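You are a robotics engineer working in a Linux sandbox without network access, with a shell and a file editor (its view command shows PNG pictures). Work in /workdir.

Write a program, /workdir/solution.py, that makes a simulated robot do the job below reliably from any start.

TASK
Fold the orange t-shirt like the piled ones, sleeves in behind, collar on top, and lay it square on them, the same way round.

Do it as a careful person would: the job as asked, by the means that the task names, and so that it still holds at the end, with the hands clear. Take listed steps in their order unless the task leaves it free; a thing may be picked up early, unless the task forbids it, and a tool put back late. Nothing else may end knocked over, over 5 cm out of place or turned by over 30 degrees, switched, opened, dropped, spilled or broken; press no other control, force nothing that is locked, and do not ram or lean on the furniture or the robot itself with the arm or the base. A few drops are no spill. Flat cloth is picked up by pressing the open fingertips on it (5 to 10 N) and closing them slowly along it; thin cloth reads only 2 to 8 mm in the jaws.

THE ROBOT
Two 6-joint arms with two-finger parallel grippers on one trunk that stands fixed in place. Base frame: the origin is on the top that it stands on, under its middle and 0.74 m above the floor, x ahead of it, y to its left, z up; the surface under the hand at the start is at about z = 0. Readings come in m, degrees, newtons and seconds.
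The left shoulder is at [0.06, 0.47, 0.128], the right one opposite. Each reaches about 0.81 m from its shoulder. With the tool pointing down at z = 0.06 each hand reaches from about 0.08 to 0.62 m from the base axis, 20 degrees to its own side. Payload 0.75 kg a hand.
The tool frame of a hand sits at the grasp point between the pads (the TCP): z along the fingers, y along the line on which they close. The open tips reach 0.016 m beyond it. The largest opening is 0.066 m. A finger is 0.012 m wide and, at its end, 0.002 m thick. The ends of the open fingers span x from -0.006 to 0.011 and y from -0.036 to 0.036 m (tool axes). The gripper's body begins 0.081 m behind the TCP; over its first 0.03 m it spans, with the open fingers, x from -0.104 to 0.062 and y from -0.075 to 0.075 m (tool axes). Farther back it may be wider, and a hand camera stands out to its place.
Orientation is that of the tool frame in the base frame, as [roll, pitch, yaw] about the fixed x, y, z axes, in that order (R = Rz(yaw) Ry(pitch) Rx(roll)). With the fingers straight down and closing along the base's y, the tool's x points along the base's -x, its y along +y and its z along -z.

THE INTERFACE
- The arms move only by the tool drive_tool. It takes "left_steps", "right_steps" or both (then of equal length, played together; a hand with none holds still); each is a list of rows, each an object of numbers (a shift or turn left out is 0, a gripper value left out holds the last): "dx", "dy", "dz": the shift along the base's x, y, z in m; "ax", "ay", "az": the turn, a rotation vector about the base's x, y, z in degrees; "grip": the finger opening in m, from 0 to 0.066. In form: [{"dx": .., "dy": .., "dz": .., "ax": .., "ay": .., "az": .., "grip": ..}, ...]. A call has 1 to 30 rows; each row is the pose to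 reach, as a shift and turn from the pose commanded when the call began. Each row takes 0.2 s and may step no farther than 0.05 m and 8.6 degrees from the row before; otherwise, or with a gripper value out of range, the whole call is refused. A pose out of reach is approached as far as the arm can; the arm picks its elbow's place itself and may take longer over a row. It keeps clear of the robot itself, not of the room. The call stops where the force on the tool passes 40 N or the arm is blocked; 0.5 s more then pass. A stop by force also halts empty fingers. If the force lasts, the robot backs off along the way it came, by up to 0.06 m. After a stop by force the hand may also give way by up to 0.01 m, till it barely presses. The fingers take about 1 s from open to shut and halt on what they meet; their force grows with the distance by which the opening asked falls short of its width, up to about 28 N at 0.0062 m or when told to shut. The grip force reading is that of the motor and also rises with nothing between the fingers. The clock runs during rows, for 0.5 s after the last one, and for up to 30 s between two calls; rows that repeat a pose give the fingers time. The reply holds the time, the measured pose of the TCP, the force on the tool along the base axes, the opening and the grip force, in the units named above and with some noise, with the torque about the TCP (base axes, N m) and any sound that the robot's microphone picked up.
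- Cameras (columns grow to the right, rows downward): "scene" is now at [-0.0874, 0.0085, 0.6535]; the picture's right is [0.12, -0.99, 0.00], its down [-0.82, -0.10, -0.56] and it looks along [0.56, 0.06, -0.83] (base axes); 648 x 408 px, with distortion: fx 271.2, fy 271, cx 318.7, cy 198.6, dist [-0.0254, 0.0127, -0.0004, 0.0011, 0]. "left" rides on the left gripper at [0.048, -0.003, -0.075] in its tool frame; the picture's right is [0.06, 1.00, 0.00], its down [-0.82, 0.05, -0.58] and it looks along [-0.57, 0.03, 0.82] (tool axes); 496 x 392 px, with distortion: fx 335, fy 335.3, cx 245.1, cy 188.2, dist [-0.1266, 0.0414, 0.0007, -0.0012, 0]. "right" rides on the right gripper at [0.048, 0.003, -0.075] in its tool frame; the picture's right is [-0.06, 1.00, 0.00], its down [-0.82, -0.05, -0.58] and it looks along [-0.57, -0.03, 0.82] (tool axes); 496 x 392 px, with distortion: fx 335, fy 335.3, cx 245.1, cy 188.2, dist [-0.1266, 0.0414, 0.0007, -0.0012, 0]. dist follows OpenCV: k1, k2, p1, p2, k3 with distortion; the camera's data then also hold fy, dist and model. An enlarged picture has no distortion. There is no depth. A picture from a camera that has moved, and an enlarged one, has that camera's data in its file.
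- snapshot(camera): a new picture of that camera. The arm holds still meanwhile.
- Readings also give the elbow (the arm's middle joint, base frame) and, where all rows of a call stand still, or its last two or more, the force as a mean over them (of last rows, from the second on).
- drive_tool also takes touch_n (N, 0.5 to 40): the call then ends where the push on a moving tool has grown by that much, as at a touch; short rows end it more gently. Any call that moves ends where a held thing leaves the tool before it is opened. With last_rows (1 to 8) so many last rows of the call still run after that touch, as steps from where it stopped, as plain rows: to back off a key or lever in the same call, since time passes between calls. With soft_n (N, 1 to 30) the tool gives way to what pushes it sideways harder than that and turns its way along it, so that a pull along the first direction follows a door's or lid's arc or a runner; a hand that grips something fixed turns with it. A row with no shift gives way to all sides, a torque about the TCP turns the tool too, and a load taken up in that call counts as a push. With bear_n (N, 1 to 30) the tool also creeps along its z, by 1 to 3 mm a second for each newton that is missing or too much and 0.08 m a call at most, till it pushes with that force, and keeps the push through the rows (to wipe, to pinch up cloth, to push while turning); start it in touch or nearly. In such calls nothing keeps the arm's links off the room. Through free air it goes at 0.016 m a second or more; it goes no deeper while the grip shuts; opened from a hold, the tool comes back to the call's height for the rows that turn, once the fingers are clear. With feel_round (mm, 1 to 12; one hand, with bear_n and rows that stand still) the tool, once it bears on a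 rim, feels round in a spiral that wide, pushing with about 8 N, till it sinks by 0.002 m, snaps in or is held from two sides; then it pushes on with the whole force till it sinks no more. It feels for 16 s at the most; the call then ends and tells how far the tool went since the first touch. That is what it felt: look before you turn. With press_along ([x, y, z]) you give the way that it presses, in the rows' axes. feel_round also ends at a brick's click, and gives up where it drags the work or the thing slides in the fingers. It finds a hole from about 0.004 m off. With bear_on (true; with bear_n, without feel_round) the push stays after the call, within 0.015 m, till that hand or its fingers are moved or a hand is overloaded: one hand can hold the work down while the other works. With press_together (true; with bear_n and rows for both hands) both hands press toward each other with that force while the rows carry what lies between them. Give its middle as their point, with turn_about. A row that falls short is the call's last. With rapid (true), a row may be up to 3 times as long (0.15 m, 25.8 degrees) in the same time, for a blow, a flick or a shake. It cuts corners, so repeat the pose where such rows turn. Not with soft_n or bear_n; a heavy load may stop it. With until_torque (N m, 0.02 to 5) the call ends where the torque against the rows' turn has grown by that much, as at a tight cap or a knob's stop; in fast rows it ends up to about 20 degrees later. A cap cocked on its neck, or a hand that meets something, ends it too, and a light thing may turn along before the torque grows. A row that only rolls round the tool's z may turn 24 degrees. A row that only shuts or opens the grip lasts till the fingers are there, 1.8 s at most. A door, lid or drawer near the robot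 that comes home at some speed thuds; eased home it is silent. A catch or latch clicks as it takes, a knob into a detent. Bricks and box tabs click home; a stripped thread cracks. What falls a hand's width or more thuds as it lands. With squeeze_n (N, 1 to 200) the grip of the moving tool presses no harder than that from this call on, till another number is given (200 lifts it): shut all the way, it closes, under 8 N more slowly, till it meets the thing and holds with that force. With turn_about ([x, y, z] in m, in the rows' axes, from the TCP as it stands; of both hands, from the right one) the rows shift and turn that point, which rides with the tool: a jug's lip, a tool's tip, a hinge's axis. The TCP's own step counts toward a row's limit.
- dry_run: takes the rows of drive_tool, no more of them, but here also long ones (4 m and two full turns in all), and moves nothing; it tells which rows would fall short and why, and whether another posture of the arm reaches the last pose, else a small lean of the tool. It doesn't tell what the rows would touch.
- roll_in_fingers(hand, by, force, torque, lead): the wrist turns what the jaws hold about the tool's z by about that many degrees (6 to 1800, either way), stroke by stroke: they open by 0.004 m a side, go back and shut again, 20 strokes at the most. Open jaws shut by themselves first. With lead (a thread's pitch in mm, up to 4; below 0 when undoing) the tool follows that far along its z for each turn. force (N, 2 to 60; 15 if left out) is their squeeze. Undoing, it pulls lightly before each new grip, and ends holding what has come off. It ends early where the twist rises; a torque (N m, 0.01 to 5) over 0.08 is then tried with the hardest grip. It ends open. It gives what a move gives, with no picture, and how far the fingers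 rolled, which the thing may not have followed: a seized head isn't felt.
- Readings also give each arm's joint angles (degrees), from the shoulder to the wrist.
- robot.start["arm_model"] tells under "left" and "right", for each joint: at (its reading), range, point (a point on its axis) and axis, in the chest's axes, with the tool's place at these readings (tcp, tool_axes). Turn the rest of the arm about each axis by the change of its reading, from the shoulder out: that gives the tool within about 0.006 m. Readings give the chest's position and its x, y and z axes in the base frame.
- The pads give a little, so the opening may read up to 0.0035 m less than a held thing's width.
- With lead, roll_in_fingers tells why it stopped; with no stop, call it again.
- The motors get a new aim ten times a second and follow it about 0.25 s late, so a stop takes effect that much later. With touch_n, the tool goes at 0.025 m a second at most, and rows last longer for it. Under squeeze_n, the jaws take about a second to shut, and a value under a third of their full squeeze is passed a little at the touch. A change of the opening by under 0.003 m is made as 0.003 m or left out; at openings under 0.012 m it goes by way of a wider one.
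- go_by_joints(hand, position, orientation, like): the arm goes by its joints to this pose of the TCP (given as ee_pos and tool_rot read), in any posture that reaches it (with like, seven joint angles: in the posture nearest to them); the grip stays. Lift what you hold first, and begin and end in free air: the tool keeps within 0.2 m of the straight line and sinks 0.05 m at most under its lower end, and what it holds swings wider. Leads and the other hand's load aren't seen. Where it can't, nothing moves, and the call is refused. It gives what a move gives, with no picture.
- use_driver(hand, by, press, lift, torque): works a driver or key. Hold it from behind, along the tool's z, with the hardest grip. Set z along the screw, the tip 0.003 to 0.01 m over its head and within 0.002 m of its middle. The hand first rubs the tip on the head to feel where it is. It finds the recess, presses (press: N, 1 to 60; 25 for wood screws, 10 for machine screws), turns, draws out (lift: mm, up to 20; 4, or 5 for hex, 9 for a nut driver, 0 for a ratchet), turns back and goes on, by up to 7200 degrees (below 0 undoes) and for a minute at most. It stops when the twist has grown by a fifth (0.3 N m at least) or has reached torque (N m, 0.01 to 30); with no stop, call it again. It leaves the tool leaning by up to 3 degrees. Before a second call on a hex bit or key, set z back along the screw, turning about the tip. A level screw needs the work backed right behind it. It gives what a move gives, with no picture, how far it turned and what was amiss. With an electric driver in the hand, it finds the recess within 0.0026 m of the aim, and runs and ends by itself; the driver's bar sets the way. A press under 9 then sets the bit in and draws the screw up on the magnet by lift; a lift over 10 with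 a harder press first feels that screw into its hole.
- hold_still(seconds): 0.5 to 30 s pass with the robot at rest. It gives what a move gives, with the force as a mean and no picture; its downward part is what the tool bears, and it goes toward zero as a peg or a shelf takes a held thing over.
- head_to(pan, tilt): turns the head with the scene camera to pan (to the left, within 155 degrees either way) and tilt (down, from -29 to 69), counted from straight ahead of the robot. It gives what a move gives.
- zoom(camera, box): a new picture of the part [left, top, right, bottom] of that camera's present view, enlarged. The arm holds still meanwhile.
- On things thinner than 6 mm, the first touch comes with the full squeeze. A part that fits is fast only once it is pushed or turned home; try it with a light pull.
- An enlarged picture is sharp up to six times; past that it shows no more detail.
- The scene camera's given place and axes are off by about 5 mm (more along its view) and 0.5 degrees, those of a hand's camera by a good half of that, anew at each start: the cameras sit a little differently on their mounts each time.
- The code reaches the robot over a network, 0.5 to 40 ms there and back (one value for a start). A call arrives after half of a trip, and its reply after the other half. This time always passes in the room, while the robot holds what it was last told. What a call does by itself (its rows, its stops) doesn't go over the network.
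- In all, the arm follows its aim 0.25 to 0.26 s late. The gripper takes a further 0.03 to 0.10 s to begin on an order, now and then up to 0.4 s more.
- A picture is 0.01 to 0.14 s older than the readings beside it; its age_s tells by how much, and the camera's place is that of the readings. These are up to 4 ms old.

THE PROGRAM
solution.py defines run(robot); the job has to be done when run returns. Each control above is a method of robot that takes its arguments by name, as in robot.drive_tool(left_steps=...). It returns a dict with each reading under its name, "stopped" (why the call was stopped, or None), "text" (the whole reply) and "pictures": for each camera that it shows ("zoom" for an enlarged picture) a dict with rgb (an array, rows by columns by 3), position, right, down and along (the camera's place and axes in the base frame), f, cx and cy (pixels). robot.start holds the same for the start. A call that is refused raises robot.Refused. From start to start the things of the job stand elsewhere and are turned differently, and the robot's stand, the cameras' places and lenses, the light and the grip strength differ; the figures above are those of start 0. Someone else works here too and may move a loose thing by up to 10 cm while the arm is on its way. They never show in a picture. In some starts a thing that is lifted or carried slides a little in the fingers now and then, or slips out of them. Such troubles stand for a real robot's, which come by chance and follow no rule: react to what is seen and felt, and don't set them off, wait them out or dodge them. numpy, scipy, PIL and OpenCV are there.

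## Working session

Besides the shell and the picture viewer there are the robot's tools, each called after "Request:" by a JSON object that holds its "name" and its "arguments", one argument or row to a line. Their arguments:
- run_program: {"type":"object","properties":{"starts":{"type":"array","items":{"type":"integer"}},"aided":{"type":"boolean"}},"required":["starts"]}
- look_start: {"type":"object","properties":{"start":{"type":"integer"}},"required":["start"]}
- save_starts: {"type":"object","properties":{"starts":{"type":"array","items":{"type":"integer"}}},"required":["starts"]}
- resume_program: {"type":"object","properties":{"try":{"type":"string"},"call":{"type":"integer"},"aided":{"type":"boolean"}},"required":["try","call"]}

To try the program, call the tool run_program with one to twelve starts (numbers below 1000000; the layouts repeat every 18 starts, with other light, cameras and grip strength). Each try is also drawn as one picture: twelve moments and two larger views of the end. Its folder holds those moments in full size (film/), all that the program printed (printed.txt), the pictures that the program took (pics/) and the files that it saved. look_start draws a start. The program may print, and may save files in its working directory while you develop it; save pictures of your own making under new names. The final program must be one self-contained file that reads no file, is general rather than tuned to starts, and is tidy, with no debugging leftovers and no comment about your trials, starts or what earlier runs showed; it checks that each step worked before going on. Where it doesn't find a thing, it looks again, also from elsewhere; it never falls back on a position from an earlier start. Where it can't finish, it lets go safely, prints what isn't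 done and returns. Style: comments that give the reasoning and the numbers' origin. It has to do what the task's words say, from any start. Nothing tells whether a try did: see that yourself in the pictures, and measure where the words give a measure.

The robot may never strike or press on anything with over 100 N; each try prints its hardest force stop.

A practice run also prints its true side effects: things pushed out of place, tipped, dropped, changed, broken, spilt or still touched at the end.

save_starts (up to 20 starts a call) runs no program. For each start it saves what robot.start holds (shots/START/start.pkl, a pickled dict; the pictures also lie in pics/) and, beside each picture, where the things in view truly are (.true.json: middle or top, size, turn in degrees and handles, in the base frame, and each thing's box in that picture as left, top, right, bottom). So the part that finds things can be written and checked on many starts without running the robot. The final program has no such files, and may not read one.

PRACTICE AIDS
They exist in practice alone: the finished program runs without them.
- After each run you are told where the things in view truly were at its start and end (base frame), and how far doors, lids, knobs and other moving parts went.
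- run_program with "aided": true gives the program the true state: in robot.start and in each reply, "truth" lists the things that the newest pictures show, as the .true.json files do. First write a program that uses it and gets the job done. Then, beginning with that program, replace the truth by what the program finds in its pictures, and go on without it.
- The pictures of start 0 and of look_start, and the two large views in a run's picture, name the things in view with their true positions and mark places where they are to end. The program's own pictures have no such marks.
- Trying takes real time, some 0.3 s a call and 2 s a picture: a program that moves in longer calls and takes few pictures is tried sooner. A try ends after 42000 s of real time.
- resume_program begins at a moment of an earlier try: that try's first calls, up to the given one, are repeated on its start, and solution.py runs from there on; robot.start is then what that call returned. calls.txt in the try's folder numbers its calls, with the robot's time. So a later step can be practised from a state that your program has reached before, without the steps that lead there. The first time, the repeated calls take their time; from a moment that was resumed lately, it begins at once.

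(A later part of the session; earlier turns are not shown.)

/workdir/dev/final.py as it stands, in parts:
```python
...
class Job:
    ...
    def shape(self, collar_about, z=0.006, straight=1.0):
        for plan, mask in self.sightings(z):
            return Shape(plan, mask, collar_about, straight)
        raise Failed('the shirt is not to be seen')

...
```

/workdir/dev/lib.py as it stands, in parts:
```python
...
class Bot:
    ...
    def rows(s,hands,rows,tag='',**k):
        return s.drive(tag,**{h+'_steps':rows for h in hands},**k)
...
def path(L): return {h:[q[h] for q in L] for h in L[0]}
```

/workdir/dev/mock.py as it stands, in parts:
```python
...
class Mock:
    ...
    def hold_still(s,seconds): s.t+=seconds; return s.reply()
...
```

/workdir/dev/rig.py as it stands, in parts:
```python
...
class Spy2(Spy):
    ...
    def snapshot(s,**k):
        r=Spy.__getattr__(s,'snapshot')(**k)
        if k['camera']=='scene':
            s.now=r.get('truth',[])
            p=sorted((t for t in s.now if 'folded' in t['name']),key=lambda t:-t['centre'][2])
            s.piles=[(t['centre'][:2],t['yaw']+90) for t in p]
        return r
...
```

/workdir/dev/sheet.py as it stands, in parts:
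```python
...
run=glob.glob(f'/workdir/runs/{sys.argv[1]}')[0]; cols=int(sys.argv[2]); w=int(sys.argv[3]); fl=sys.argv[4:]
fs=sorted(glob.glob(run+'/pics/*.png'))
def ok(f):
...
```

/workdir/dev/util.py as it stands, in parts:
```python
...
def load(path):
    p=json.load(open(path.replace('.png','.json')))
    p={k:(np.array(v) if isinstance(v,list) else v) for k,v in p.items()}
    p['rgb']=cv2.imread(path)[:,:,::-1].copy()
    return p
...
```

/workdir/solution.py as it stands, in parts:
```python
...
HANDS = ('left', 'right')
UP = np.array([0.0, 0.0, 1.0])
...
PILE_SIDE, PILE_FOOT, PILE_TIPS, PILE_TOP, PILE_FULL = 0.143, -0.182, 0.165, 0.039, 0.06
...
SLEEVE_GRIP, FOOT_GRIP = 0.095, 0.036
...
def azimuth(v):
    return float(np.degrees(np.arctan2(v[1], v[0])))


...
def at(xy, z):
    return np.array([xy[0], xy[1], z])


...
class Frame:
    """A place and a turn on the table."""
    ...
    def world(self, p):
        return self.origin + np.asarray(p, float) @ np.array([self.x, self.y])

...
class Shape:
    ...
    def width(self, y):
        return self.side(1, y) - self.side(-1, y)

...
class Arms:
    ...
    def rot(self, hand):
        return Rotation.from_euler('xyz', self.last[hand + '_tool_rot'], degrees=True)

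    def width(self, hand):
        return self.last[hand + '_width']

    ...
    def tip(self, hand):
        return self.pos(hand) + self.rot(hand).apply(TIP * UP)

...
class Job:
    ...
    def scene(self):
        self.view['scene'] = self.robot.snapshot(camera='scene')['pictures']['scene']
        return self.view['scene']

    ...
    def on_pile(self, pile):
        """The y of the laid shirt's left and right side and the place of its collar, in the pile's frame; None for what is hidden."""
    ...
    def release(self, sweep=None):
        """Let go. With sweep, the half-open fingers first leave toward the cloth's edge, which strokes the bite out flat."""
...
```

```bash
cd /workdir && head -30 dev/hangv.py; echo ------; head -40 dev/pred.py; echo -----; head -30 dev/held.py; echo ----; head -30 dev/relay.py; for f in dev/sol_01[4-9].py dev/sol_020.py; do echo $f; grep -n "def " $f | sed -n '/def place/,$p' | tr '\n' ' '; echo; done
```

```text
import sys,glob,re
sys.path.insert(0,'/workdir/dev')
from util import *
import sol
# hangv.py runno : the hanging packet over the pile, redrawn on the vertical plane through the hands (y = pile's y)
runs=sorted(glob.glob(f'/workdir/runs/{sys.argv[1]}_*'),key=lambda r:int(re.findall(r'start(\d+)',r)[0])); ims=[]
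def cases():
  for r in runs:
    L=open(r+'/log.txt').read().split('\n'); fs=[f for f in sorted(glob.glob(r+'/pics/*_scene.png')) if not f.split('/')[-1].startswith('000')]
    k=-1; n=0
    m=[l for l in L if l.startswith('PLACED')]
    if not m: continue
    v=[float(x) for x in re.findall(r'-?\d+\.\d*',m[0])[:3]]; pile=sol.Frame(v[:2],v[2])
    for i,l in enumerate(L):
        if '[scene]' in l:
            k+=1
            if 'place.carry' in L[i-1]:
                n+=1
                if n==2:
                    p=[np.array(x.split(),float)/1000 for x in re.findall(r'[LR] \[([^\]]*)\]',L[i-1])]
                    yield r,load(fs[k]),pile,p,[l for l in L if 'top_z' in l and 'own [' in l][0]
if __name__=='__main__':
  for r,cam,pile,p,truth in cases():
    x=pile.local((p[0]+p[1])/2)[0]; res=0.0012
    Z,Y=np.meshgrid(np.arange(0.42,-0.02,-res),np.arange(0.22,-0.22,-res),indexing='ij')
    W=pile.world(np.stack([np.full_like(Y,x),Y],-1))
    uv=np.nan_to_num(project(cam,np.dstack([W,Z])),nan=-10).astype(np.float32)
    im=cv2.remap(cam['rgb'],uv[...,0],uv[...,1],cv2.INTER_CUBIC)[:,:,::-1].copy()
    for y in(-0.138,0,0.138): c=int((0.22-y)/res); im[::4,c]=(255,0,0)
    for z in(0.1,0.2,0.3): im[int((0.42-z)/res),::4]=(255,0,0)
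------
import sys,glob,re,ast
sys.path.insert(0,'/workdir/dev')
from util import *
import sol
from marg import pics
sol.note=lambda *a:None
rows=[]
class J(sol.Job):
    def __init__(s,f): s.f=f
    def picture(s,camera='scene'): return load(s.f)
for no in sys.argv[1:]:
  for r in sorted(glob.glob(f'/workdir/runs/{no}_*'),key=lambda r:int(re.findall(r'start(\d+)',r)[0])):
    L,F=pics(r); k=[i for i,l in enumerate(L) if l.startswith('PLACED')]
    g=[i for i,l in enumerate(L) if 'take_packet.grasp' in l or 'place.grasp' in l]
    if not k or not g: continue
    g=g[-1]; sh=[i for i,l in enumerate(L[:g]) if l.startswith('Shape')][-1]
    plan=sol.Plan(load(F[sh-1]),0.012); b=max(plan.blobs(),key=lambda b:plan.xy[b].mean(0)[1]); S=sol.Shape(plan,b,103,1.0); fr=S.frame
    t=ast.literal_eval(L[sh+1].split('TRUE')[1].strip()); c=fr.local(np.array(t['corners'])); ft=c[c[:,1]<0]; ft=ft[np.argsort(ft[:,0])]
    H=np.array([fr.local(np.array(x.split(),float)/1000) for x in re.findall(r'[LR] \[([^\]]*)\]',L[g])])
    v=[float(x) for x in re.findall(r'-?\d+\.\d*',L[k[0]])[:3]]; pile=sol.Frame(v[:2],v[2])
    ft_i=[i for i,l in enumerate(L) if l.startswith('  foot')][0]; i=[i for i in F if i>ft_i and 'scene' in F[i]][0]
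    l,rr,col=J(F[i]).on_pile(pile)
    ff=-0.005*1.1 if int(no)>=20 else 0
    y=S.foot+0.04; mid=(S.side(1,y)+S.side(-1,y))/2
    row=np.array([0.6*(l+rr)+0.003-ff,col[1]-0.006-ff,S.collar[0]-mid,S.corner(1)-S.corner(-1),ft[1,1]-ft[0,1],H[0,1]-H[1,1],H[:,0].mean()-mid,fr.local(np.array(t['neck']))[0]-ft[:,0].mean()])*1000
    rows.append(row); print(no,re.findall(r'start(.*)',r)[0].ljust(3),np.round(row).astype(int))
A=np.array(rows); np.set_printoptions(precision=2,suppress=True)
print('off, collar | collar-mid, fold slope seen, true slope, hands slope, hands mid, true neck'); print(A.mean(0),A.std(0)); print(np.corrcoef(A.T)[:2])
for cols in([3],[2,3],[4],[4,7],[5],[2,3,5,6]):
  for tgt in (0,1):
    X=np.c_[A[:,cols],np.ones(len(A))]; w=np.linalg.lstsq(X,A[:,tgt],rcond=None)[0]; print(cols,tgt,w,(X@w-A[:,tgt]).std())
-----
import sys,glob,re
sys.path.insert(0,'/workdir/dev')
from util import *
# held.py runno starts|all cols res x0 x1 y0 y1 step : top view of the scene picture that a 'side' line follows, in that step
no=sys.argv[1]; runs=sorted(glob.glob(f'/workdir/runs/{no}_*'),key=lambda r:int(re.findall(r'start(\d+)',r)[0]))
if sys.argv[2]!='all': runs=[r for r in runs if re.findall(r'start(\d+)',r)[0] in sys.argv[2].split(',')]
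cols=int(sys.argv[3]); res,x0,x1,y0,y1=map(float,sys.argv[4:9]); ims=[]
for r in runs:
    L=open(r+'/log.txt').read().split('\n'); fs=[f for f in sorted(glob.glob(r+'/pics/*_scene.png')) if not f.split('/')[-1].startswith('000')]
    k=-1
    for i,l in enumerate(L):
        if '[scene]' in l:
            k+=1
            if re.search(sys.argv[9],L[i-1]) and (len(sys.argv)>10 or L[i+1].startswith('  side')):
                im=top(load(fs[k]),0.008,(x0,x1),(y0,y1),res); cv2.putText(im,re.findall(r'start(\d+)',r)[0]+':'+fs[k].split('/')[-1][:3],(30,34),0,0.6,(255,0,0),2); ims.append(im)
while len(ims)%cols: ims.append(np.zeros_like(ims[0]))
cv2.imwrite('/workdir/view/t.png',np.vstack([np.hstack(ims[i:i+cols]) for i in range(0,len(ims),cols)]))
----
import sys,glob,re
sys.path.insert(0,'/workdir/dev')
from util import *
import final as sol
from judge import pile_of
rows=[]
for r in sys.argv[1:]:
    job,fs,k,j=pile_of('/workdir/runs/'+r); pile=job.top_shirt; ims=[]
    for i in k[:3]:
        cam=load(fs[i]); res=0.00095
        X,Y=np.meshgrid(np.arange(0.22,-0.24,-res),np.arange(0.2,-0.2,-res),indexing='ij')
        uv=np.nan_to_num(project(cam,np.dstack([pile.world(np.stack([X,Y],-1)),np.full_like(X,0.058)])),nan=-10).astype(np.float32)
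        im=cv2.remap(cam['rgb'],uv[...,0],uv[...,1],cv2.INTER_CUBIC)[:,:,::-1].copy()
        o=np.array([((0.2-y)/res,(0.22-x)/res) for x,y in sol.PILED]).astype(np.int32); cv2.polylines(im,[o],True,(255,0,0),1)
        for y in(-0.168,0,0.168): im[::5,int((0.2-y)/res)]=(0,255,255)
        cv2.putText(im,r[-3:]+' '+fs[i][-12:-9],(5,20),0,0.7,(255,0,0),2); ims.append(im)
    while len(ims)<3: ims.append(np.zeros_like(ims[0]))
    rows.append(np.hstack(ims))
cv2.imwrite('/workdir/view/t.png',np.vstack(rows))
dev/sol_014.py
905:    def place(self): 926:        def tips(where, y, z, tilt=0.0): 952:    def restore(self): 957:    def let_go(self): 965:    def attempt(self, step): 976:def run(robot): 
dev/sol_015.py
912:    def place(self): 932:        def tips(where, y, z, tilt=0.0): 964:    def restore(self): 969:    def let_go(self): 977:    def attempt(self, step): 988:def run(robot): 
dev/sol_016.py
900:    def place(self): 925:        def tips(where, y, z, tilt=0.0, apart=25): 958:    def restore(self): 963:    def let_go(self): 971:    def attempt(self, step): 982:def run(robot): 
dev/sol_017.py
968:    def place(self): 991:        def tips(where, y, z, tilt=0.0, part=1.0): 1031:    def restore(self): 1036:    def let_go(self): 1044:    def attempt(self, step): 1055:def run(robot): 
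dev/sol_018.py
1017:    def place(self): 1040:        def tips(where, y, z, tilt=0.0, part=1.0): 1080:    def restore(self): 1085:    def let_go(self): 1093:    def attempt(self, step): 1104:def run(robot): 
dev/sol_019.py
1027:    def place(self): 1050:        def tips(where, y, z, tilt=0.0, part=1.0): 1090:    def restore(self): 1095:    def let_go(self): 1103:    def attempt(self, step): 1114:def run(robot): 
dev/sol_020.py
1080:    def place(self): 1092:        def tips(where, y, z, tilt=0.0, part=1.0): 1143:    def restore(self): 1148:    def let_go(self): 1156:    def attempt(self, step): 1167:def run(robot): 
```

```bash
cd /workdir && sed -n '/def place/,/def restore/p' dev/sol_017.py; ls -la view | head -40; cat dev/util.py
```

```text
    def place(self):
        """Lift the packet by its folded end and lay it over onto the pile, collar first, which turns its front up."""
        arms = self.arms
        self.find_pile()
        pile = self.top_shirt
        shape = self.packet(103)
        frame, deep, margin = shape.frame, P['deep'], P['margin']
        apart = np.interp(margin, (0.03, 0.045, 0.06, 0.075), (10, 16, 22, 28))
        sign = {'left': 1, 'right': -1}
        grips = {}
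        for h in HANDS:
            # The grippers' long sides face each other, so the hands lean apart. Turned a little, both do so nearer to their shoulders.
            yaw = frame.angle + 90 + sign[h] * 90 + P['askew']
            y = shape.corner(sign[h])
            grips[h] = Grip(frame.world((shape.side(sign[h], y + 0.04) - sign[h] * margin, y)), -frame.y,
                            leaned(pointing(yaw), apart if h == 'left' else max(apart, 24), yaw), shape.outward(sign[h]), margin, deep, P['fold_tilt'])
        self.grasp(grips)
        start = Frame((arms.tip('left') + arms.tip('right')) / 2, frame.angle)
        span = np.linalg.norm(arms.tip('left') - arms.tip('right'))
        lean = {h: np.degrees(np.arcsin(-sign[h] * arms.rot(h).apply(UP)[:2] @ frame.x)) for h in HANDS}
        note('  lean', lean, span)
        hang = shape.length - deep

        def tips(where, y, z, tilt=0.0, part=1.0):
            """Where the reach is short the hands swing about the fold, which bends the cloth but does not wring it."""
            poses = {}
            for h in HANDS:
                inward = where.angle + 90 + sign[h] * 90
                wish = leaned(leaned(pointing(inward), lean[h] + part * P['flare'], inward), tilt, where.angle - 90)
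                position, rot = arms.pose(h, at(where.world((sign[h] * (span + part * P['stretch']) / 2, y)), z), wish)
                poses[h] = position, rot * Rotation.from_euler('z', -P['askew'], degrees=True)
            return poses
        high = hang + PILE_TOP + 0.035
        self.carry([tips(start, 0.01, 0.06, 0, 0), tips(start, 0.035, 0.17, 0, 0.3), tips(start, 0.05, 0.28, 0, 0.6), tips(start, 0.05, high)])
        # The arm hides too much of the pile now for a fine measure, but not for seeing that it has been moved.
        before = self.pile
        if not self.find_pile().near(before, 0.02, 6):
            note('  PILE MOVED')
            pile = self.top_shirt
        end = Frame(pile.world((PILE_FOOT + deep - P['over'], 0)), pile.angle + 90)
        # The collar is set down a little too far out, so that the last of the laying draws the shirt taut.
        first, last = Frame(start.world((0, 0.05)), start.angle), Frame(end.world((0, -hang - P['beyond'])), end.angle)
        self.carry([tips(first.toward(last, f), 0, high) for f in (0.25, 0.5, 0.75, 1)], 0.15)
        self.picture()
        over = lambda x, z: tips(end, -x, PILE_TOP + z, P['end_tilt'])
        self.pile_top = 0.06
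        self.carry([over(hang + P['beyond'] - 0.01, hang + 0.005), over(0.83 * hang, 0.9 * hang), over(0.52 * hang, 0.63 * hang),
                    over(0.2 * hang, 0.31 * hang), over(0.035, 0.06)], 0.12)
        # From here the hands' own cameras see the pile's foot, free of the errors of the arms' readings.
        foot = {}
        for h in HANDS:
            plan = self.close_up(h, pile.world((PILE_FOOT, sign[h] * 0.11)), 0.03)
            found = [plan.edge(pile.world((PILE_FOOT, sign[h] * v)), -pile.x, 0.03, 0.035) for v in np.arange(0.07, 0.125, 0.01)]
            foot[h] = [f for f in found if f is not None]
        note('  foot', {h: np.round(f, 3) for h, f in foot.items()})
        beyond = np.mean([np.median(f) for f in foot.values() if f] or [0.0])
        self.carry([over(-beyond, 0.018)], 0.1)
        self.top_shirt = pile
        self.picture()
        for h in HANDS:
            self.picture(h)
        self.release(HANDS, at(-P['sweep'] * pile.x, 0.006))

    def restore(self):
total 60560
drwxr-xr-x 2 agent agent    4096 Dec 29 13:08 .
drwxr-xr-x 8 agent agent    4096 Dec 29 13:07 ..
-rw-r--r-- 1 agent agent 1373962 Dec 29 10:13 a.png
-rw-r--r-- 1 agent agent 2276236 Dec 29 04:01 b.png
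-rw-r--r-- 1 agent agent 2139127 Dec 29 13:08 e.png
-rw-r--r-- 1 agent agent 1422043 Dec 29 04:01 g.png
-rw-r--r-- 1 agent agent 2860453 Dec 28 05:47 g0.png
-rw-r--r-- 1 agent agent 3090220 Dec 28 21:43 g1.png
-rw-r--r-- 1 agent agent 3068715 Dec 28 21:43 g2.png
-rw-r--r-- 1 agent agent 2343542 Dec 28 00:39 m0.png
-rw-r--r-- 1 agent agent 2270764 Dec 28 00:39 m1.png
-rw-r--r-- 1 agent agent 2203493 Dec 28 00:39 m2.png
-rw-r--r-- 1 agent agent 2374371 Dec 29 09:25 p.png
-rw-r--r-- 1 agent agent  206964 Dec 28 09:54 p10.png
-rw-r--r-- 1 agent agent  213439 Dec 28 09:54 p13.png
-rw-r--r-- 1 agent agent  300730 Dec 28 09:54 p17.png
-rw-r--r-- 1 agent agent  199209 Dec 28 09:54 p4.png
-rw-r--r-- 1 agent agent 1500201 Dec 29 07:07 r.png
-rw-r--r-- 1 agent agent 1126054 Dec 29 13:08 r0.png
-rw-r--r-- 1 agent agent 1138427 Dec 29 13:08 r1.png
-rw-r--r-- 1 agent agent 1729640 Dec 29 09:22 s.png
-rw-r--r-- 1 agent agent 4607142 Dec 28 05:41 s0.png
-rw-r--r-- 1 agent agent 1417254 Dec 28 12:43 s1.png
-rw-r--r-- 1 agent agent 1166839 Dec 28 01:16 s2.png
-rw-r--r-- 1 agent agent 1405258 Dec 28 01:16 s3.png
-rw-r--r-- 1 agent agent 1366903 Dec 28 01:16 s4.png
-rw-r--r-- 1 agent agent 2754036 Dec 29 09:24 t.png
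-rw-r--r-- 1 agent agent 1710194 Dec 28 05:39 t0.png
-rw-r--r-- 1 agent agent 1943735 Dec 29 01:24 t1.png
-rw-r--r-- 1 agent agent 2064603 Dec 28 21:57 t15.png
-rw-r--r-- 1 agent agent 1915855 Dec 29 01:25 t16.png
-rw-r--r-- 1 agent agent 2080316 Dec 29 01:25 t17.png
-rw-r--r-- 1 agent agent 3329979 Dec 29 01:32 t2.png
-rw-r--r-- 1 agent agent 1494767 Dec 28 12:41 t3.png
-rw-r--r-- 1 agent agent 2843941 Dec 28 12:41 z.png
import cv2,numpy as np,json,pickle
def load(path):
    p=json.load(open(path.replace('.png','.json')))
    p={k:(np.array(v) if isinstance(v,list) else v) for k,v in p.items()}
    p['rgb']=cv2.imread(path)[:,:,::-1].copy()
    return p
def project(p,P):
    d=np.asarray(P,float)-p['position']
    z=d@p['along']; z=np.where(z>1e-3,z,np.nan)
    x=d@p['right']/z; y=d@p['down']/z
    if 'dist' in p:
        k1,k2,p1,p2,k3=p['dist']; r=x*x+y*y; s=1+k1*r+k2*r*r+k3*r**3
        x,y=x*s+2*p1*x*y+p2*(r+2*x*x), y*s+p1*(r+2*y*y)+2*p2*x*y
    return np.stack([p['f']*x+p['cx'],p.get('fy',p['f'])*y+p['cy']],-1)
def top(p,z=0,x=(-0.2,0.9),y=(-1.0,0.8),res=0.0015,grid=True):
    xs=np.arange(x[1],x[0],-res); ys=np.arange(y[1],y[0],-res)
    X,Y=np.meshgrid(xs,ys,indexing='ij')
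    uv=np.nan_to_num(project(p,np.stack([X,Y,np.full_like(X,z)],-1)),nan=-10).astype(np.float32)
    im=cv2.remap(p['rgb'],uv[...,0],uv[...,1],cv2.INTER_CUBIC)[:,:,::-1].copy()
    if grid:
        o=im.copy()
        for gx in np.arange(np.ceil(x[0]*10)/10,x[1],0.1):
            r=int(round((x[1]-gx)/res)); cv2.line(o,(0,r),(im.shape[1],r),(255,0,0),1); cv2.putText(im,f'{gx:.1f}',(2,r-2),0,0.4,(255,0,0),1); cv2.putText(o,f'{gx:.1f}',(2,r-2),0,0.4,(255,0,0),1)
        for gy in np.arange(np.ceil(y[0]*10)/10,y[1],0.1):
            c=int(round((y[1]-gy)/res)); cv2.line(o,(c,0),(c,im.shape[0]),(255,0,0),1); cv2.putText(im,f'{gy:.1f}',(c+2,12),0,0.4,(255,0,0),1); cv2.putText(o,f'{gy:.1f}',(c+2,12),0,0.4,(255,0,0),1)
        im=cv2.addWeighted(im,0.75,o,0.25,0)
    return im
```

```bash
cd /workdir && cat > dev/res_b.py <<'E'
import sys,pickle,traceback; sys.path.insert(0,'/workdir/dev')
import final_025 as sol, numpy as np
from final_025 import *
np.set_printoptions(precision=3,suppress=True)
class Proxy:
    def __init__(s,r,n):
        s._r=r; s.Refused=r.Refused; s.start=pickle.load(open(f'/workdir/shots/{n}/start.pkl','rb'))
    def __getattr__(s,n): return getattr(s._r,n)
def run(robot):
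    t=robot.start.get('t'); print('t',t,list(robot.start.keys()))
    job=Job(Proxy(robot,0 if t<237.3 else 13)); arms=job.arms; arms.last=robot.hold_still(seconds=0.5)
    job.mount={h:np.zeros(3) for h in HANDS}
    def show(w): print(w,*[f"{h} {arms.tip(h)} {arms.rot(h).apply(UP)} w {arms.width(h)}" for h in HANDS])
    show('held')
    d=arms.tip('left')-arms.tip('right'); ang=azimuth(d)-90+1.56; mid=(arms.tip('left')+arms.tip('right'))[:2]/2
    pile=Frame(mid-Frame((0,0),ang).world((PILE_FOOT+FOOT_GRIP-0.009,-0.004)),ang); print('pile',pile.origin,pile.angle)
    job.scene(); print(job.on_pile(pile))
    for h in HANDS: robot.snapshot(camera=h)
    job.release(at(-0.035*pile.x,0.006)); job.scene(); print(job.on_pile(pile))
E
cp dev/res_b.py solution.py; python -m py_compile solution.py
```

```text
(no output)
```

Request:
{"name": "resume_program", "arguments": {
  "try": "025_start144",
  "call": 176
}}

```text
start 144: the program ran to its end; ended at 244 s after 11 calls; force stops 0; side effects: work pile was pushed out of place; picture: runs/026_start144/film.png
truly, at the start (base frame, m): work t-shirt middle [0.305, 0.002, 0.007], its own corners (two of the hem, then the upper outer ends) [[0.471, 0.162, 0.002], [0.259, -0.288, 0.002], [0.268, -0.342, 0.008], [0.506, 0.33, 0.018]], the middle of its top edge [0.261, 0.04, 0.01], 46% lying open; folded work t-shirt middle [0.38, -0.591, 0.029], turned -99.0 degrees
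truly, at the end (base frame, m): work t-shirt middle [0.359, -0.17, 0.056], its own corners (two of the hem, then the upper outer ends) [[0.496, -0.055, 0.055], [0.489, -0.236, 0.063], [0.411, -0.218, 0.056], [0.445, -0.15, 0.055]], the middle of its top edge [0.526, -0.14, 0.041], 27% lying open
t 236.1 ['stopped', 'text', 't', 'left_ee_pos', 'left_tool_rot', 'left_wrist_force', 'left_wrist_torque', 'left_width', 'left_gripper_force', 'left_joint angles', 'left_elbow', 'right_ee_pos', 'right_tool_rot', 'right_wrist_force', 'right_wrist_torque', 'right_width', 'right_gripper_force', 'right_joint angles', 'right_elbow', "left joints allow a turn about the tool's z of", "right joints allow a turn about the tool's z of", 'chest position', 'chest axes', 'head pan, tilt', 'pictures', 'arm_model']
held left [ 0.215 -0.108  0.068] [ 0.305 -0.277 -0.911] w 0.0042 right [ 0.23  -0.273  0.062] [ 0.175  0.608 -0.774] w 0.0049
pile [ 0.376 -0.168] 6.861632131669635
(np.float64(0.1509999999999999), np.float64(-0.1379999999999999), array([0.16, 0.01]))
(np.float64(0.1509999999999999), np.float64(-0.1389999999999999), array([0.16, 0.01]))
```

Request:
{"name": "resume_program", "arguments": {
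  "try": "025_start139",
  "call": 178
}}

```text
start 139: the program ran to its end; ended at 247 s after 11 calls; force stops 0; side effects: work pile was pushed out of place; picture: runs/027_start139/film.png
truly, at the start (base frame, m): work t-shirt middle [0.364, -0.03, 0.007], its own corners (two of the hem, then the upper outer ends) [[0.559, 0.093, 0.002], [0.259, -0.304, 0.002], [0.257, -0.358, 0.008], [0.627, 0.25, 0.018]], the middle of its top edge [0.328, 0.017, 0.01], 46% lying open
truly, at the end (base frame, m): work t-shirt middle [0.398, -0.169, 0.052], its own corners (two of the hem, then the upper outer ends) [[0.509, -0.101, 0.061], [0.547, -0.271, 0.039], [0.545, -0.259, 0.055], [0.43, -0.135, 0.044]], the middle of its top edge [0.561, -0.11, 0.041], 31% lying open
t 238.6 ['stopped', 'text', 't', 'left_ee_pos', 'left_tool_rot', 'left_wrist_force', 'left_wrist_torque', 'left_width', 'left_gripper_force', 'left_joint angles', 'left_elbow', 'right_ee_pos', 'right_tool_rot', 'right_wrist_force', 'right_wrist_torque', 'right_width', 'right_gripper_force', 'right_joint angles', 'right_elbow', "left joints allow a turn about the tool's z of", "right joints allow a turn about the tool's z of", 'chest position', 'chest axes', 'head pan, tilt', 'pictures', 'arm_model']
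held left [ 0.241 -0.099  0.061] [ 0.334 -0.299 -0.894] w 0.0059 right [ 0.269 -0.292  0.06 ] [ 0.121  0.617 -0.777] w 0.0027
pile [ 0.407 -0.165] 9.959146046352783
(np.float64(0.1509999999999999), np.float64(-0.16299999999999992), array([0.169, 0.01 ]))
(np.float64(0.15499999999999992), np.float64(-0.16199999999999992), array([0.168, 0.018]))
```

```bash
cd /workdir && cp dev/final.py solution.py; ls runs/026_start144/pics runs/027_start139/pics | grep png | tr '\n' ' '; cat > dev/all.py <<'E'
import sys,glob,cv2,numpy as np
# all.py RUNDIR [cols] [from] [to]: every picture of a try
fs=[f for f in sorted(glob.glob('/workdir/runs/'+sys.argv[1]+'/pics/*.png'))]
cols=int(sys.argv[2]) if len(sys.argv)>2 else 3
if len(sys.argv)>3: fs=fs[int(sys.argv[3]):int(sys.argv[4])]
ims=[]
for f in fs:
    im=cv2.imread(f); s=min(620/im.shape[1],460/im.shape[0]); im=cv2.resize(im,None,fx=s,fy=s,interpolation=cv2.INTER_AREA if s<1 else cv2.INTER_CUBIC)
    o=np.zeros((460,620,3),np.uint8); o[:im.shape[0],:im.shape[1]]=im[:460,:620]; cv2.putText(o,f.split('/')[-1],(5,20),0,0.6,(255,255,0),2); ims.append(o)
while len(ims)%cols: ims.append(np.zeros_like(ims[0]))
cv2.imwrite('/workdir/view/'+(sys.argv[5] if len(sys.argv)>5 else 'a')+'.png',np.vstack([np.hstack(ims[i:i+cols]) for i in range(0,len(ims),cols)]))
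E
python dev/all.py 026_start144 3 0 9 a; python dev/all.py 027_start139 3 0 9 b
```

```text
210_scene.png 211_zoom.png 212_left.png 213_right.png 218_scene.png 219_zoom.png 211_scene.png 212_zoom.png 213_left.png 214_right.png 219_scene.png 220_zoom.png 
```

View /workdir/view/a.png

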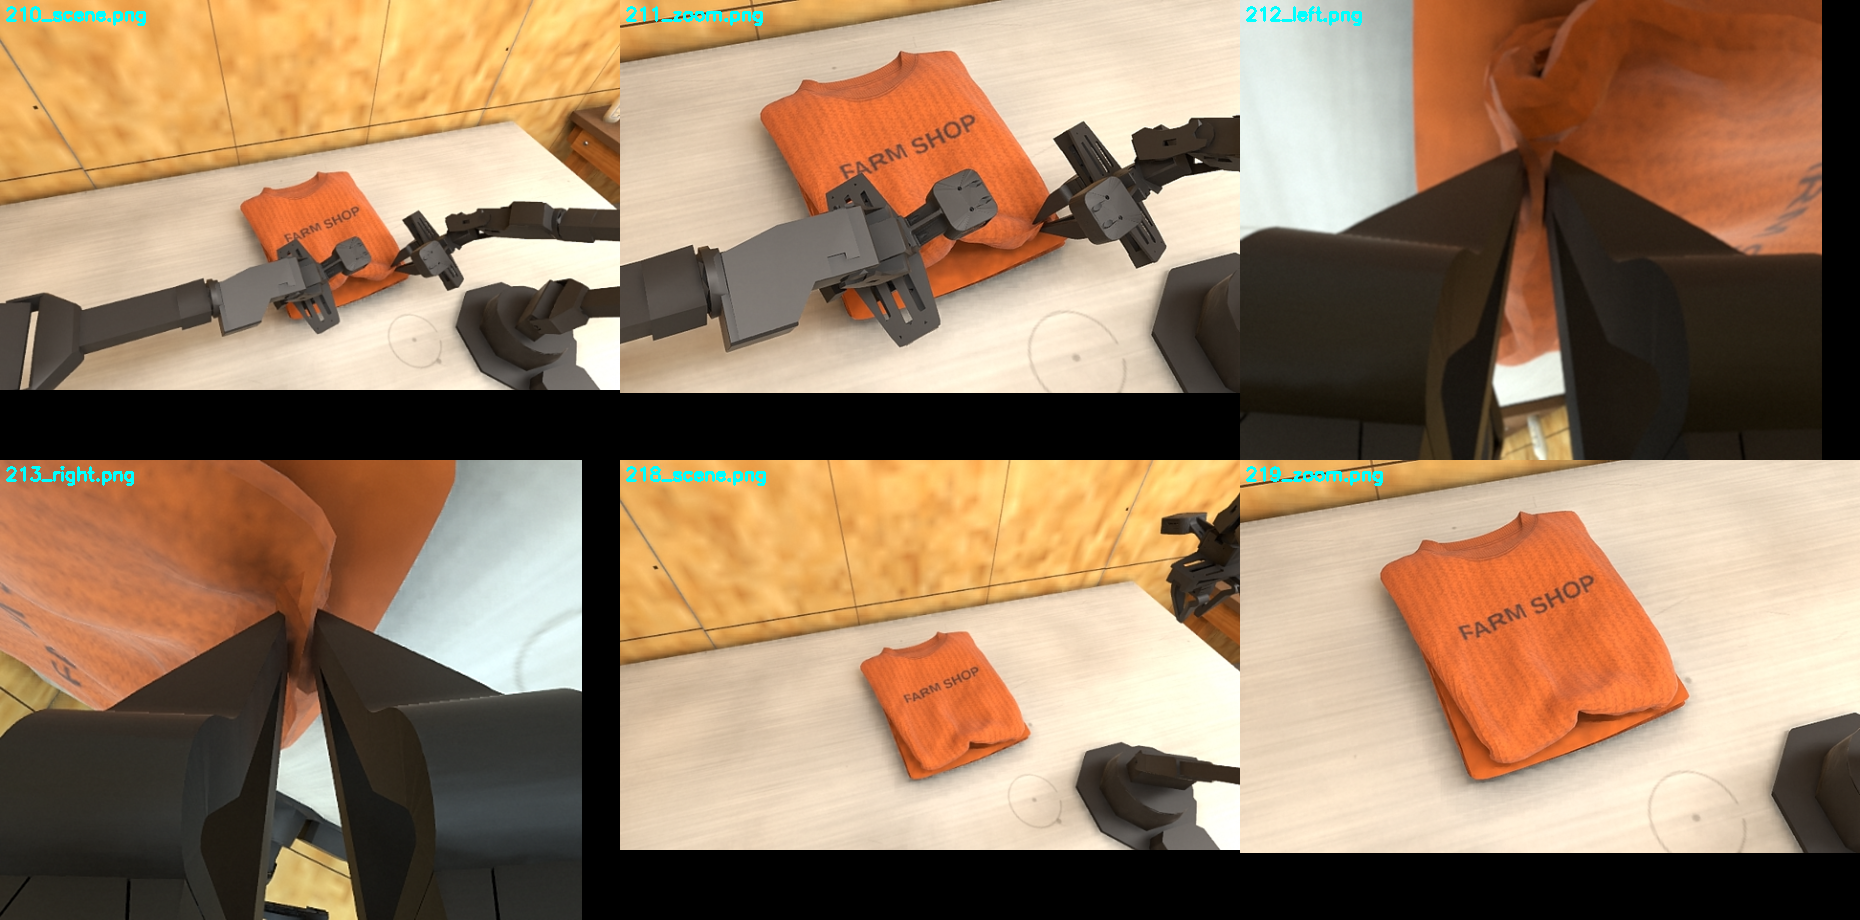

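View /workdir/view/b.png

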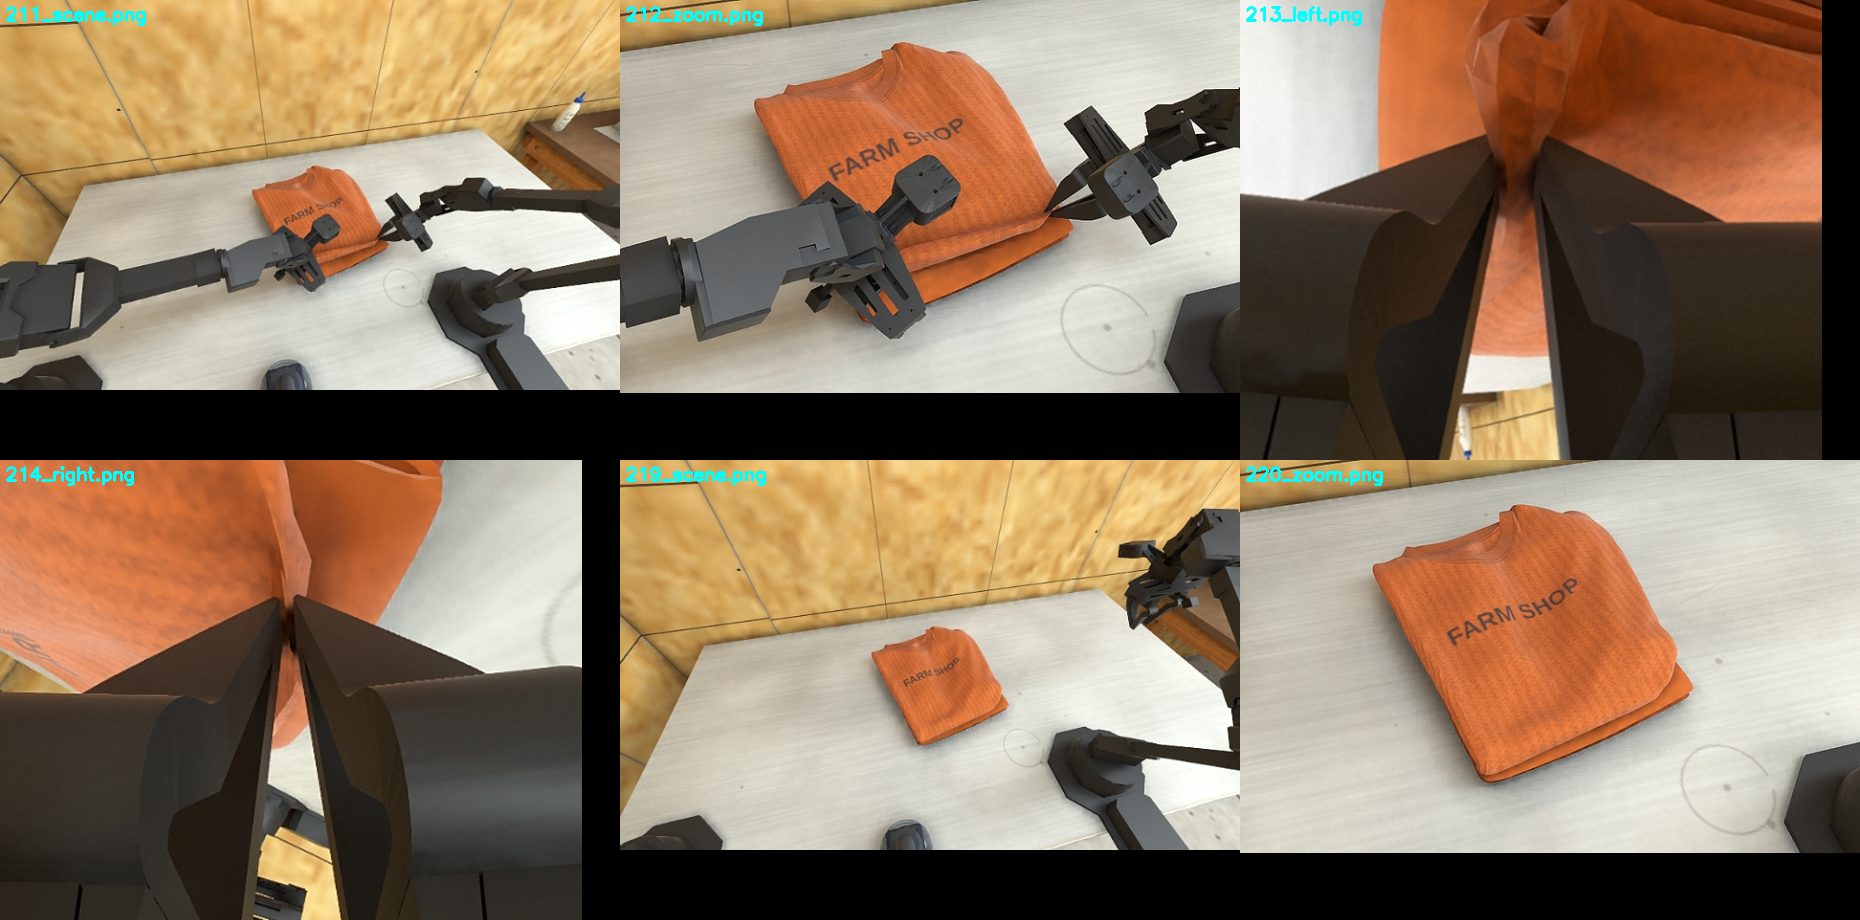

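```bash
cd /workdir && ls runs/020_* -d; ls runs/020_start* | head -12; r=$(ls -d runs/020_* | head -1); grep -n "place\|take_packet\|lean\|PLACED" $r/log.txt | cut -c1-260 | head -40
```

```text
runs/020_start100
runs/020_start101
runs/020_start102
runs/020_start103
runs/020_start104
runs/020_start105
runs/020_start106
runs/020_start107
runs/020_start108
runs/020_start109
runs/020_start110
runs/020_start111
runs/020_start100:
calls.txt
film.png
log.txt
printed.txt
solution.py

runs/020_start101:
calls.txt
film.png
log.txt
printed.txt
227:181 take_packet.grasp      t=227.8 (5278s) L [434 113  22] Fz 9.1 w 7.7/18 | R [244  95  23] Fz 8.3 w 7.1/27 
230:  lean {'left': np.float64(3.078175191122618), 'right': np.float64(24.030875558110317)} 0.1845782101729787
231:184 place.carry            t=231.0 (5495s) L [428 183 376] Fz 0.1 w 7.1/17 | R [238 122 354] Fz -1.3 w 6.8/25 
234:187 place.carry            t=237.0 (5776s) L [538 -16 380] Fz -2.3 w 6.8/16 | R [ 575 -212  405] Fz -3.5 w 6.5/24 
236:189 place.carry            t=241.5 (6027s) L [264 -67 129] Fz 0.3 w 6.8/15 | R [ 305 -282  121] Fz -0.1 w 6.5/25 
240:192 place.carry            t=242.9 (6163s) L [242 -73  75] Fz 2.3 w 6.8/16 | R [ 277 -283   74] Fz 0.6 w 6.5/25 
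244:194 place.carry            t=248.2 (6519s) L [543 -22 353] Fz -1.8 w 6.5/15 | R [ 591 -215  361] Fz 0.2 w 6.5/25 
245:195 place.carry            t=249.9 (6614s) L [550 -31 375] Fz -1.2 w 6.5/16 | R [ 587 -229  393] Fz 1.8 w 6.5/24 
247:197 place.carry            t=254.7 (6915s) L [261 -70 135] Fz 1.0 w 6.5/15 | R [ 294 -292  129] Fz -0.2 w 6.5/24 
251:200 place.carry            t=256.1 (7044s) L [244 -79  79] Fz 1.2 w 6.5/15 | R [ 276 -292   74] Fz 1.3 w 6.5/24 
256:204 place.release          t=257.2 (7145s) L [245 -77  76] Fz 0.3 w 19.5/0 | R [ 276 -294   72] Fz 2.1 w 20.5/0 
257:205 place.release          t=258.2 (7243s) L [210 -82  76] Fz -0.6 w 19.5/0 | R [ 246 -303   77] Fz -0.8 w 20.5/0 
258:206 place.release          t=259.1 (7322s) L [212 -82 122] Fz -0.9 w 34.7/0 | R [ 240 -304  131] Fz -1.2 w 35.3/0 
263:PLACED pile Frame([ 0.41  -0.143], 11.1) []
266:212 placed.placed          t=267.2 (7347s) R [ 429 -345  314] Fz -3.1 w 66.0/0 
268:214 placed.park            t=270.5 (7358s) R [ 243 -559  304] Fz 0.9 w 66.0/0 
269:215 placed.placed          t=273.1 (7365s) L [354 124 209] Fz -1.5 w 65.7/0 
271:217 placed.park            t=275.8 (7374s) L [242 558 305] Fz -2.6 w 65.7/0 
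```

```bash
cd /workdir && sed -n 210,232p runs/020_start100/log.txt | cut -c1-250; cat > dev/bite.py <<'E'
import glob,re,numpy as np,sys
from scipy.spatial.transform import Rotation
for r in sorted(glob.glob('/workdir/runs/01[789]_*')+glob.glob('/workdir/runs/020_*')):
    try: L=open(r+'/log.txt').read().split('\n')
    except: continue
    k=[i for i,l in enumerate(L) if l.startswith('  lean')]
    if not k: continue
    k=k[-1]; rows=[l for l in L[max(0,k-22):k] if re.search(r'L \[.*R \[',l)]
    def P(l): return np.array([x.split() for x in re.findall(r'[LR] \[([^\]]*)\]',l)],float)
    sp=[round(float(np.linalg.norm(P(l)[0,:2]-P(l)[1,:2]))) for l in rows[-4:]]
    w=lambda l: re.findall(r'w ([\d.]+)/',l)
    later=[l for l in L[k:] if 'place.carry' in l and re.search(r'L \[.*R \[',l)]
    lean=re.findall(r'\((-?\d+\.\d)',L[k])
    sh=[l for l in L[:k] if l.startswith('Shape')][-1]
    print(r.split('/')[-1].ljust(13),sp,'span',L[k].split()[-1][:5],'lean',lean,'w',w(rows[-1]),w(later[-1]),'end',round(float(np.linalg.norm(P(later[-1])[0,:2]-P(later[-1])[1,:2]))),re.findall(r'width.{0,22}',sh)[:1])
E
python dev/bite.py
```

```text
Shape Frame([0.307 0.252], 14.1) length 0.341 widths 0.280 0.292 collar->low 0.132 ->high 0.148 area 0.093
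   TRUE {'top_z': 0.036, 'neck': [0.273, 0.407, 0.002], 'corners': [[0.421, 0.422, 0.003], [0.148, 0.376, 0.016], [0.212, 0.07, 0.006], [0.472, 0.116, 0.023]], 'own_corners': [[0.305, 0.4, 0.004], [0.197, 0.358, 0.009], [0.3, 0.263, 0.021], [0.363, 0
170 grasp.aim              t=219.8 (4885s) L [481 117 148] Fz -0.6 w 66.0/0 | R [157  13 141] Fz -0.6 w 66.0/0 
171   [scene]
172   [left]
  far left 0.03 0.012
173   [right]
  far right 0.03 -0.006
174 grasp.aim              t=221.5 (4893s) L [464 111  58] Fz 0.0 w 66.0/0 | R [201  64  54] Fz 0.2 w 66.0/0 
175   [left]
  aim left near -0.005 tilt 2.9 along 0.047
176   [right]
  aim right near 0.002 tilt -1.1 along 0.055
177 grasp.touch_down       t=222.7 (4938s) L [430 115  39] Fz -0.9 w 49.9/0 | R [244  87  48] Fz 0.4 w 49.9/0 
178 grasp.touch_down       t=223.6 (4994s) L [432 115  26] Fz -1.2 w 49.9/0 | R [244  92  28] Fz 1.5 w 49.9/0 
179 touch_down.bear        t=224.9 (5076s) L [433 114  21] Fz 0.7 w 50.2/1 | R [243  92  23] Fz 15.9 w 50.5/1 
180 touch_down.bear        t=226.0 (5147s) L [433 114  20] Fz 10.5 w 49.6/0 | R [243  92  23] Fz 7.2 w 50.2/0 
181 take_packet.grasp      t=227.8 (5278s) L [434 113  22] Fz 9.1 w 7.7/18 | R [244  95  23] Fz 8.3 w 7.1/27 
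182   [left]
183   [right]
  lean {'left': np.float64(3.078175191122618), 'right': np.float64(24.030875558110317)} 0.1845782101729787
184 place.carry            t=231.0 (5495s) L [428 183 376] Fz 0.1 w 7.1/17 | R [238 122 354] Fz -1.3 w 6.8/25 
186   [scene]
017_start0    [244, 242, 241, 241] span 0.234 lean ['-2.3', '24.5'] w ['7.7', '5.6'] ['6.3', '5.0'] end 260 ['widths 0.305 0.332 collar->']
017_start1    [200, 201, 200, 203] span 0.196 lean ['-2.4', '24.0'] w ['8.1', '8.1'] ['6.9', '6.7'] end 220 ['widths 0.291 0.311 collar->']
017_start10   [209, 209, 209, 209] span 0.200 lean ['3.8', '27.4'] w ['4.1', '8.4'] ['3.2', '7.3'] end 228 ['widths 0.311 0.336 collar->']
017_start12   [195, 196, 196, 195] span 0.185 lean ['12.6', '23.5'] w ['6.7', '7.0'] ['5.7', '6.5'] end 212 ['widths 0.312 0.318 collar->']
017_start14   [200, 201, 201, 207] span 0.202 lean ['-5.6', '23.9'] w ['6.5', '7.2'] ['5.3', '6.5'] end 229 ['widths 0.308 0.314 collar->']
017_start17   [176, 176, 176, 179] span 0.171 lean ['6.3', '23.8'] w ['8.7', '7.2'] ['6.8', '7.2'] end 185 ['widths 0.296 0.307 collar->']
017_start2    [230, 229, 228, 231] span 0.223 lean ['3.8', '24.1'] w ['7.8', '7.2'] ['6.6', '6.6'] end 254 ['widths 0.297 0.313 collar->']
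017_start33   [163, 163, 162, 163] span 0.152 lean ['15.0', '23.8'] w ['6.1', '9.7'] ['5.3', '8.0'] end 176 ['widths 0.292 0.289 collar->']
017_start4    [199, 197, 196, 202] span 0.192 lean ['12.5', '23.8'] w ['5.2', '7.0'] ['4.1', '4.8'] end 216 ['widths 0.315 0.310 collar->']
017_start45   [126, 127, 127, 127] span 0.118 lean ['12.0', '27.6'] w ['7.5', '6.2'] ['6.6', '5.5'] end 143 ['widths 0.294 0.285 collar->']
017_start6    [170, 168, 166, 168] span 0.158 lean ['11.7', '23.4'] w ['6.1', '6.1'] ['5.7', '5.3'] end 184 ['widths 0.290 0.301 collar->']
017_start8    [154, 149, 148, 149] span 0.138 lean ['14.9', '27.8'] w ['5.4', '8.0'] ['4.4', '6.6'] end 164 ['widths 0.286 0.318 collar->']
019_start0    [218, 217, 217, 220] span 0.212 lean ['7.8', '23.8'] w ['6.1', '5.0'] ['5.6', '4.3'] end 239 ['widths 0.291 0.287 collar->']
019_start11   [231, 231, 231, 228] span 0.221 lean ['1.9', '24.2'] w ['6.8', '7.7'] ['6.2', '6.8'] end 253 ['widths 0.284 0.301 collar->']
019_start12   [219, 219, 219, 221] span 0.211 lean ['7.6', '24.2'] w ['7.3', '8.1'] ['6.5', '7.0'] end 240 ['widths 0.274 0.303 collar->']
019_start13   [220, 219, 220, 220] span 0.210 lean ['10.6', '23.9'] w ['6.8', '6.0'] ['6.1', '5.4'] end 238 ['widths 0.277 0.314 collar->']
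019_start15   [234, 236, 235, 236] span 0.228 lean ['4.5', '23.8'] w ['8.0', '6.3'] ['5.0', '6.1'] end 258 ['widths 0.273 0.320 collar->']
019_start16   [217, 216, 217, 219] span 0.211 lean ['3.9', '24.1'] w ['7.4', '7.4'] ['5.9', '6.6'] end 242 ['widths 0.307 0.311 collar->']
019_start2    [229, 228, 228, 232] span 0.224 lean ['1.6', '23.8'] w ['6.4', '7.2'] ['6.1', '5.3'] end 255 ['widths 0.280 0.298 collar->']
019_start3    [217, 218, 218, 217] span 0.210 lean ['4.5', '24.3'] w ['6.9', '8.3'] ['5.7', '7.0'] end 242 ['widths 0.277 0.297 collar->']
019_start5    [216, 216, 217, 215] span 0.208 lean ['1.8', '23.9'] w ['7.8', '7.6'] ['6.7', '7.1'] end 238 ['widths 0.275 0.300 collar->']
019_start6    [237, 230, 232, 231] span 0.223 lean ['4.7', '24.4'] w ['6.8', '3.4'] ['4.9', '3.4'] end 251 ['widths 0.295 0.280 collar->']
019_start7    [231, 231, 231, 230] span 0.222 lean ['2.1', '24.4'] w ['7.7', '8.8'] ['6.0', '7.5'] end 251 ['widths 0.268 0.311 collar->']
019_start9    [214, 214, 214, 219] span 0.213 lean ['-1.2', '24.0'] w ['6.6', '6.8'] ['5.2', '6.5'] end 241 ['widths 0.285 0.293 collar->']
020_start100  [189, 191, 191, 191] span 0.184 lean ['3.0', '24.0'] w ['7.7', '7.1'] ['6.5', '6.5'] end 215 ['widths 0.280 0.292 collar->']
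020_start101  [176, 171, 169, 168] span 0.162 lean ['-2.3', '24.0'] w ['7.0', '7.0'] ['6.1', '6.4'] end 195 ['widths 0.260 0.268 collar->']
020_start102  [205, 201, 202, 202] span 0.192 lean ['12.5', '24.4'] w ['6.3', '8.0'] ['5.9', '6.3'] end 220 ['widths 0.269 0.288 collar->']
020_start103  [187, 180, 179, 179] span 0.173 lean ['-2.0', '23.8'] w ['7.6', '6.5'] ['6.5', '5.8'] end 201 ['widths 0.275 0.280 collar->']
020_start104  [190, 190, 190, 191] span 0.182 lean ['6.3', '24.0'] w ['7.6', '8.7'] ['6.5', '7.3'] end 213 ['widths 0.278 0.293 collar->']
020_start105  [194, 194, 194, 195] span 0.186 lean ['6.8', '24.0'] w ['7.8', '7.4'] ['5.9', '7.2'] end 217 ['widths 0.287 0.306 collar->']
020_start106  [173, 173, 173, 174] span 0.164 lean ['13.9', '23.6'] w ['6.4', '7.0'] ['5.8', '6.1'] end 192 ['widths 0.287 0.304 collar->']
020_start107  [158, 159, 159, 155] span 0.155 lean ['-21.9', '24.1'] w ['5.0', '7.8'] ['4.2', '7.0'] end 183 ['widths 0.276 0.267 collar->']
020_start108  [173, 170, 167, 168] span 0.158 lean ['11.3', '24.0'] w ['7.8', '5.9'] ['6.3', '5.2'] end 186 ['widths 0.269 0.300 collar->']
020_start109  [175, 174, 173, 176] span 0.166 lean ['8.3', '24.0'] w ['7.5', '7.5'] ['6.6', '6.6'] end 199 ['widths 0.287 0.303 collar->']
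020_start110  [174, 168, 168, 171] span 0.164 lean ['2.3', '24.3'] w ['6.7', '8.4'] ['5.9', '6.2'] end 196 ['widths 0.268 0.303 collar->']
020_start111  [168, 169, 169, 167] span 0.157 lean ['9.1', '24.4'] w ['8.5', '7.4'] ['7.0', '6.7'] end 198 ['widths 0.280 0.295 collar->']
```

```bash
cd /workdir && python - <<'E'
from PIL import Image, ImageDraw
rs=['017_start10','019_start6','020_start107','019_start0','017_start4','017_start8']
o=Image.new('RGB',(3*620,2*400))
for i,r in enumerate(rs):
    f=Image.open('runs/'+r+'/film.png')
    im=f.crop((260,670,480,870)).resize((330,300),Image.LANCZOS); o.paste(im,((i%3)*620,(i//3)*400))
    im=f.crop((705,600,1215,1000)).resize((290,227)); o.paste(im,((i%3)*620+330,(i//3)*400))
    ImageDraw.Draw(o).text(((i%3)*620+5,(i//3)*400+310),r,fill=(255,255,0))
o.save('view/a.png')
E
```

```text
(no output)
```

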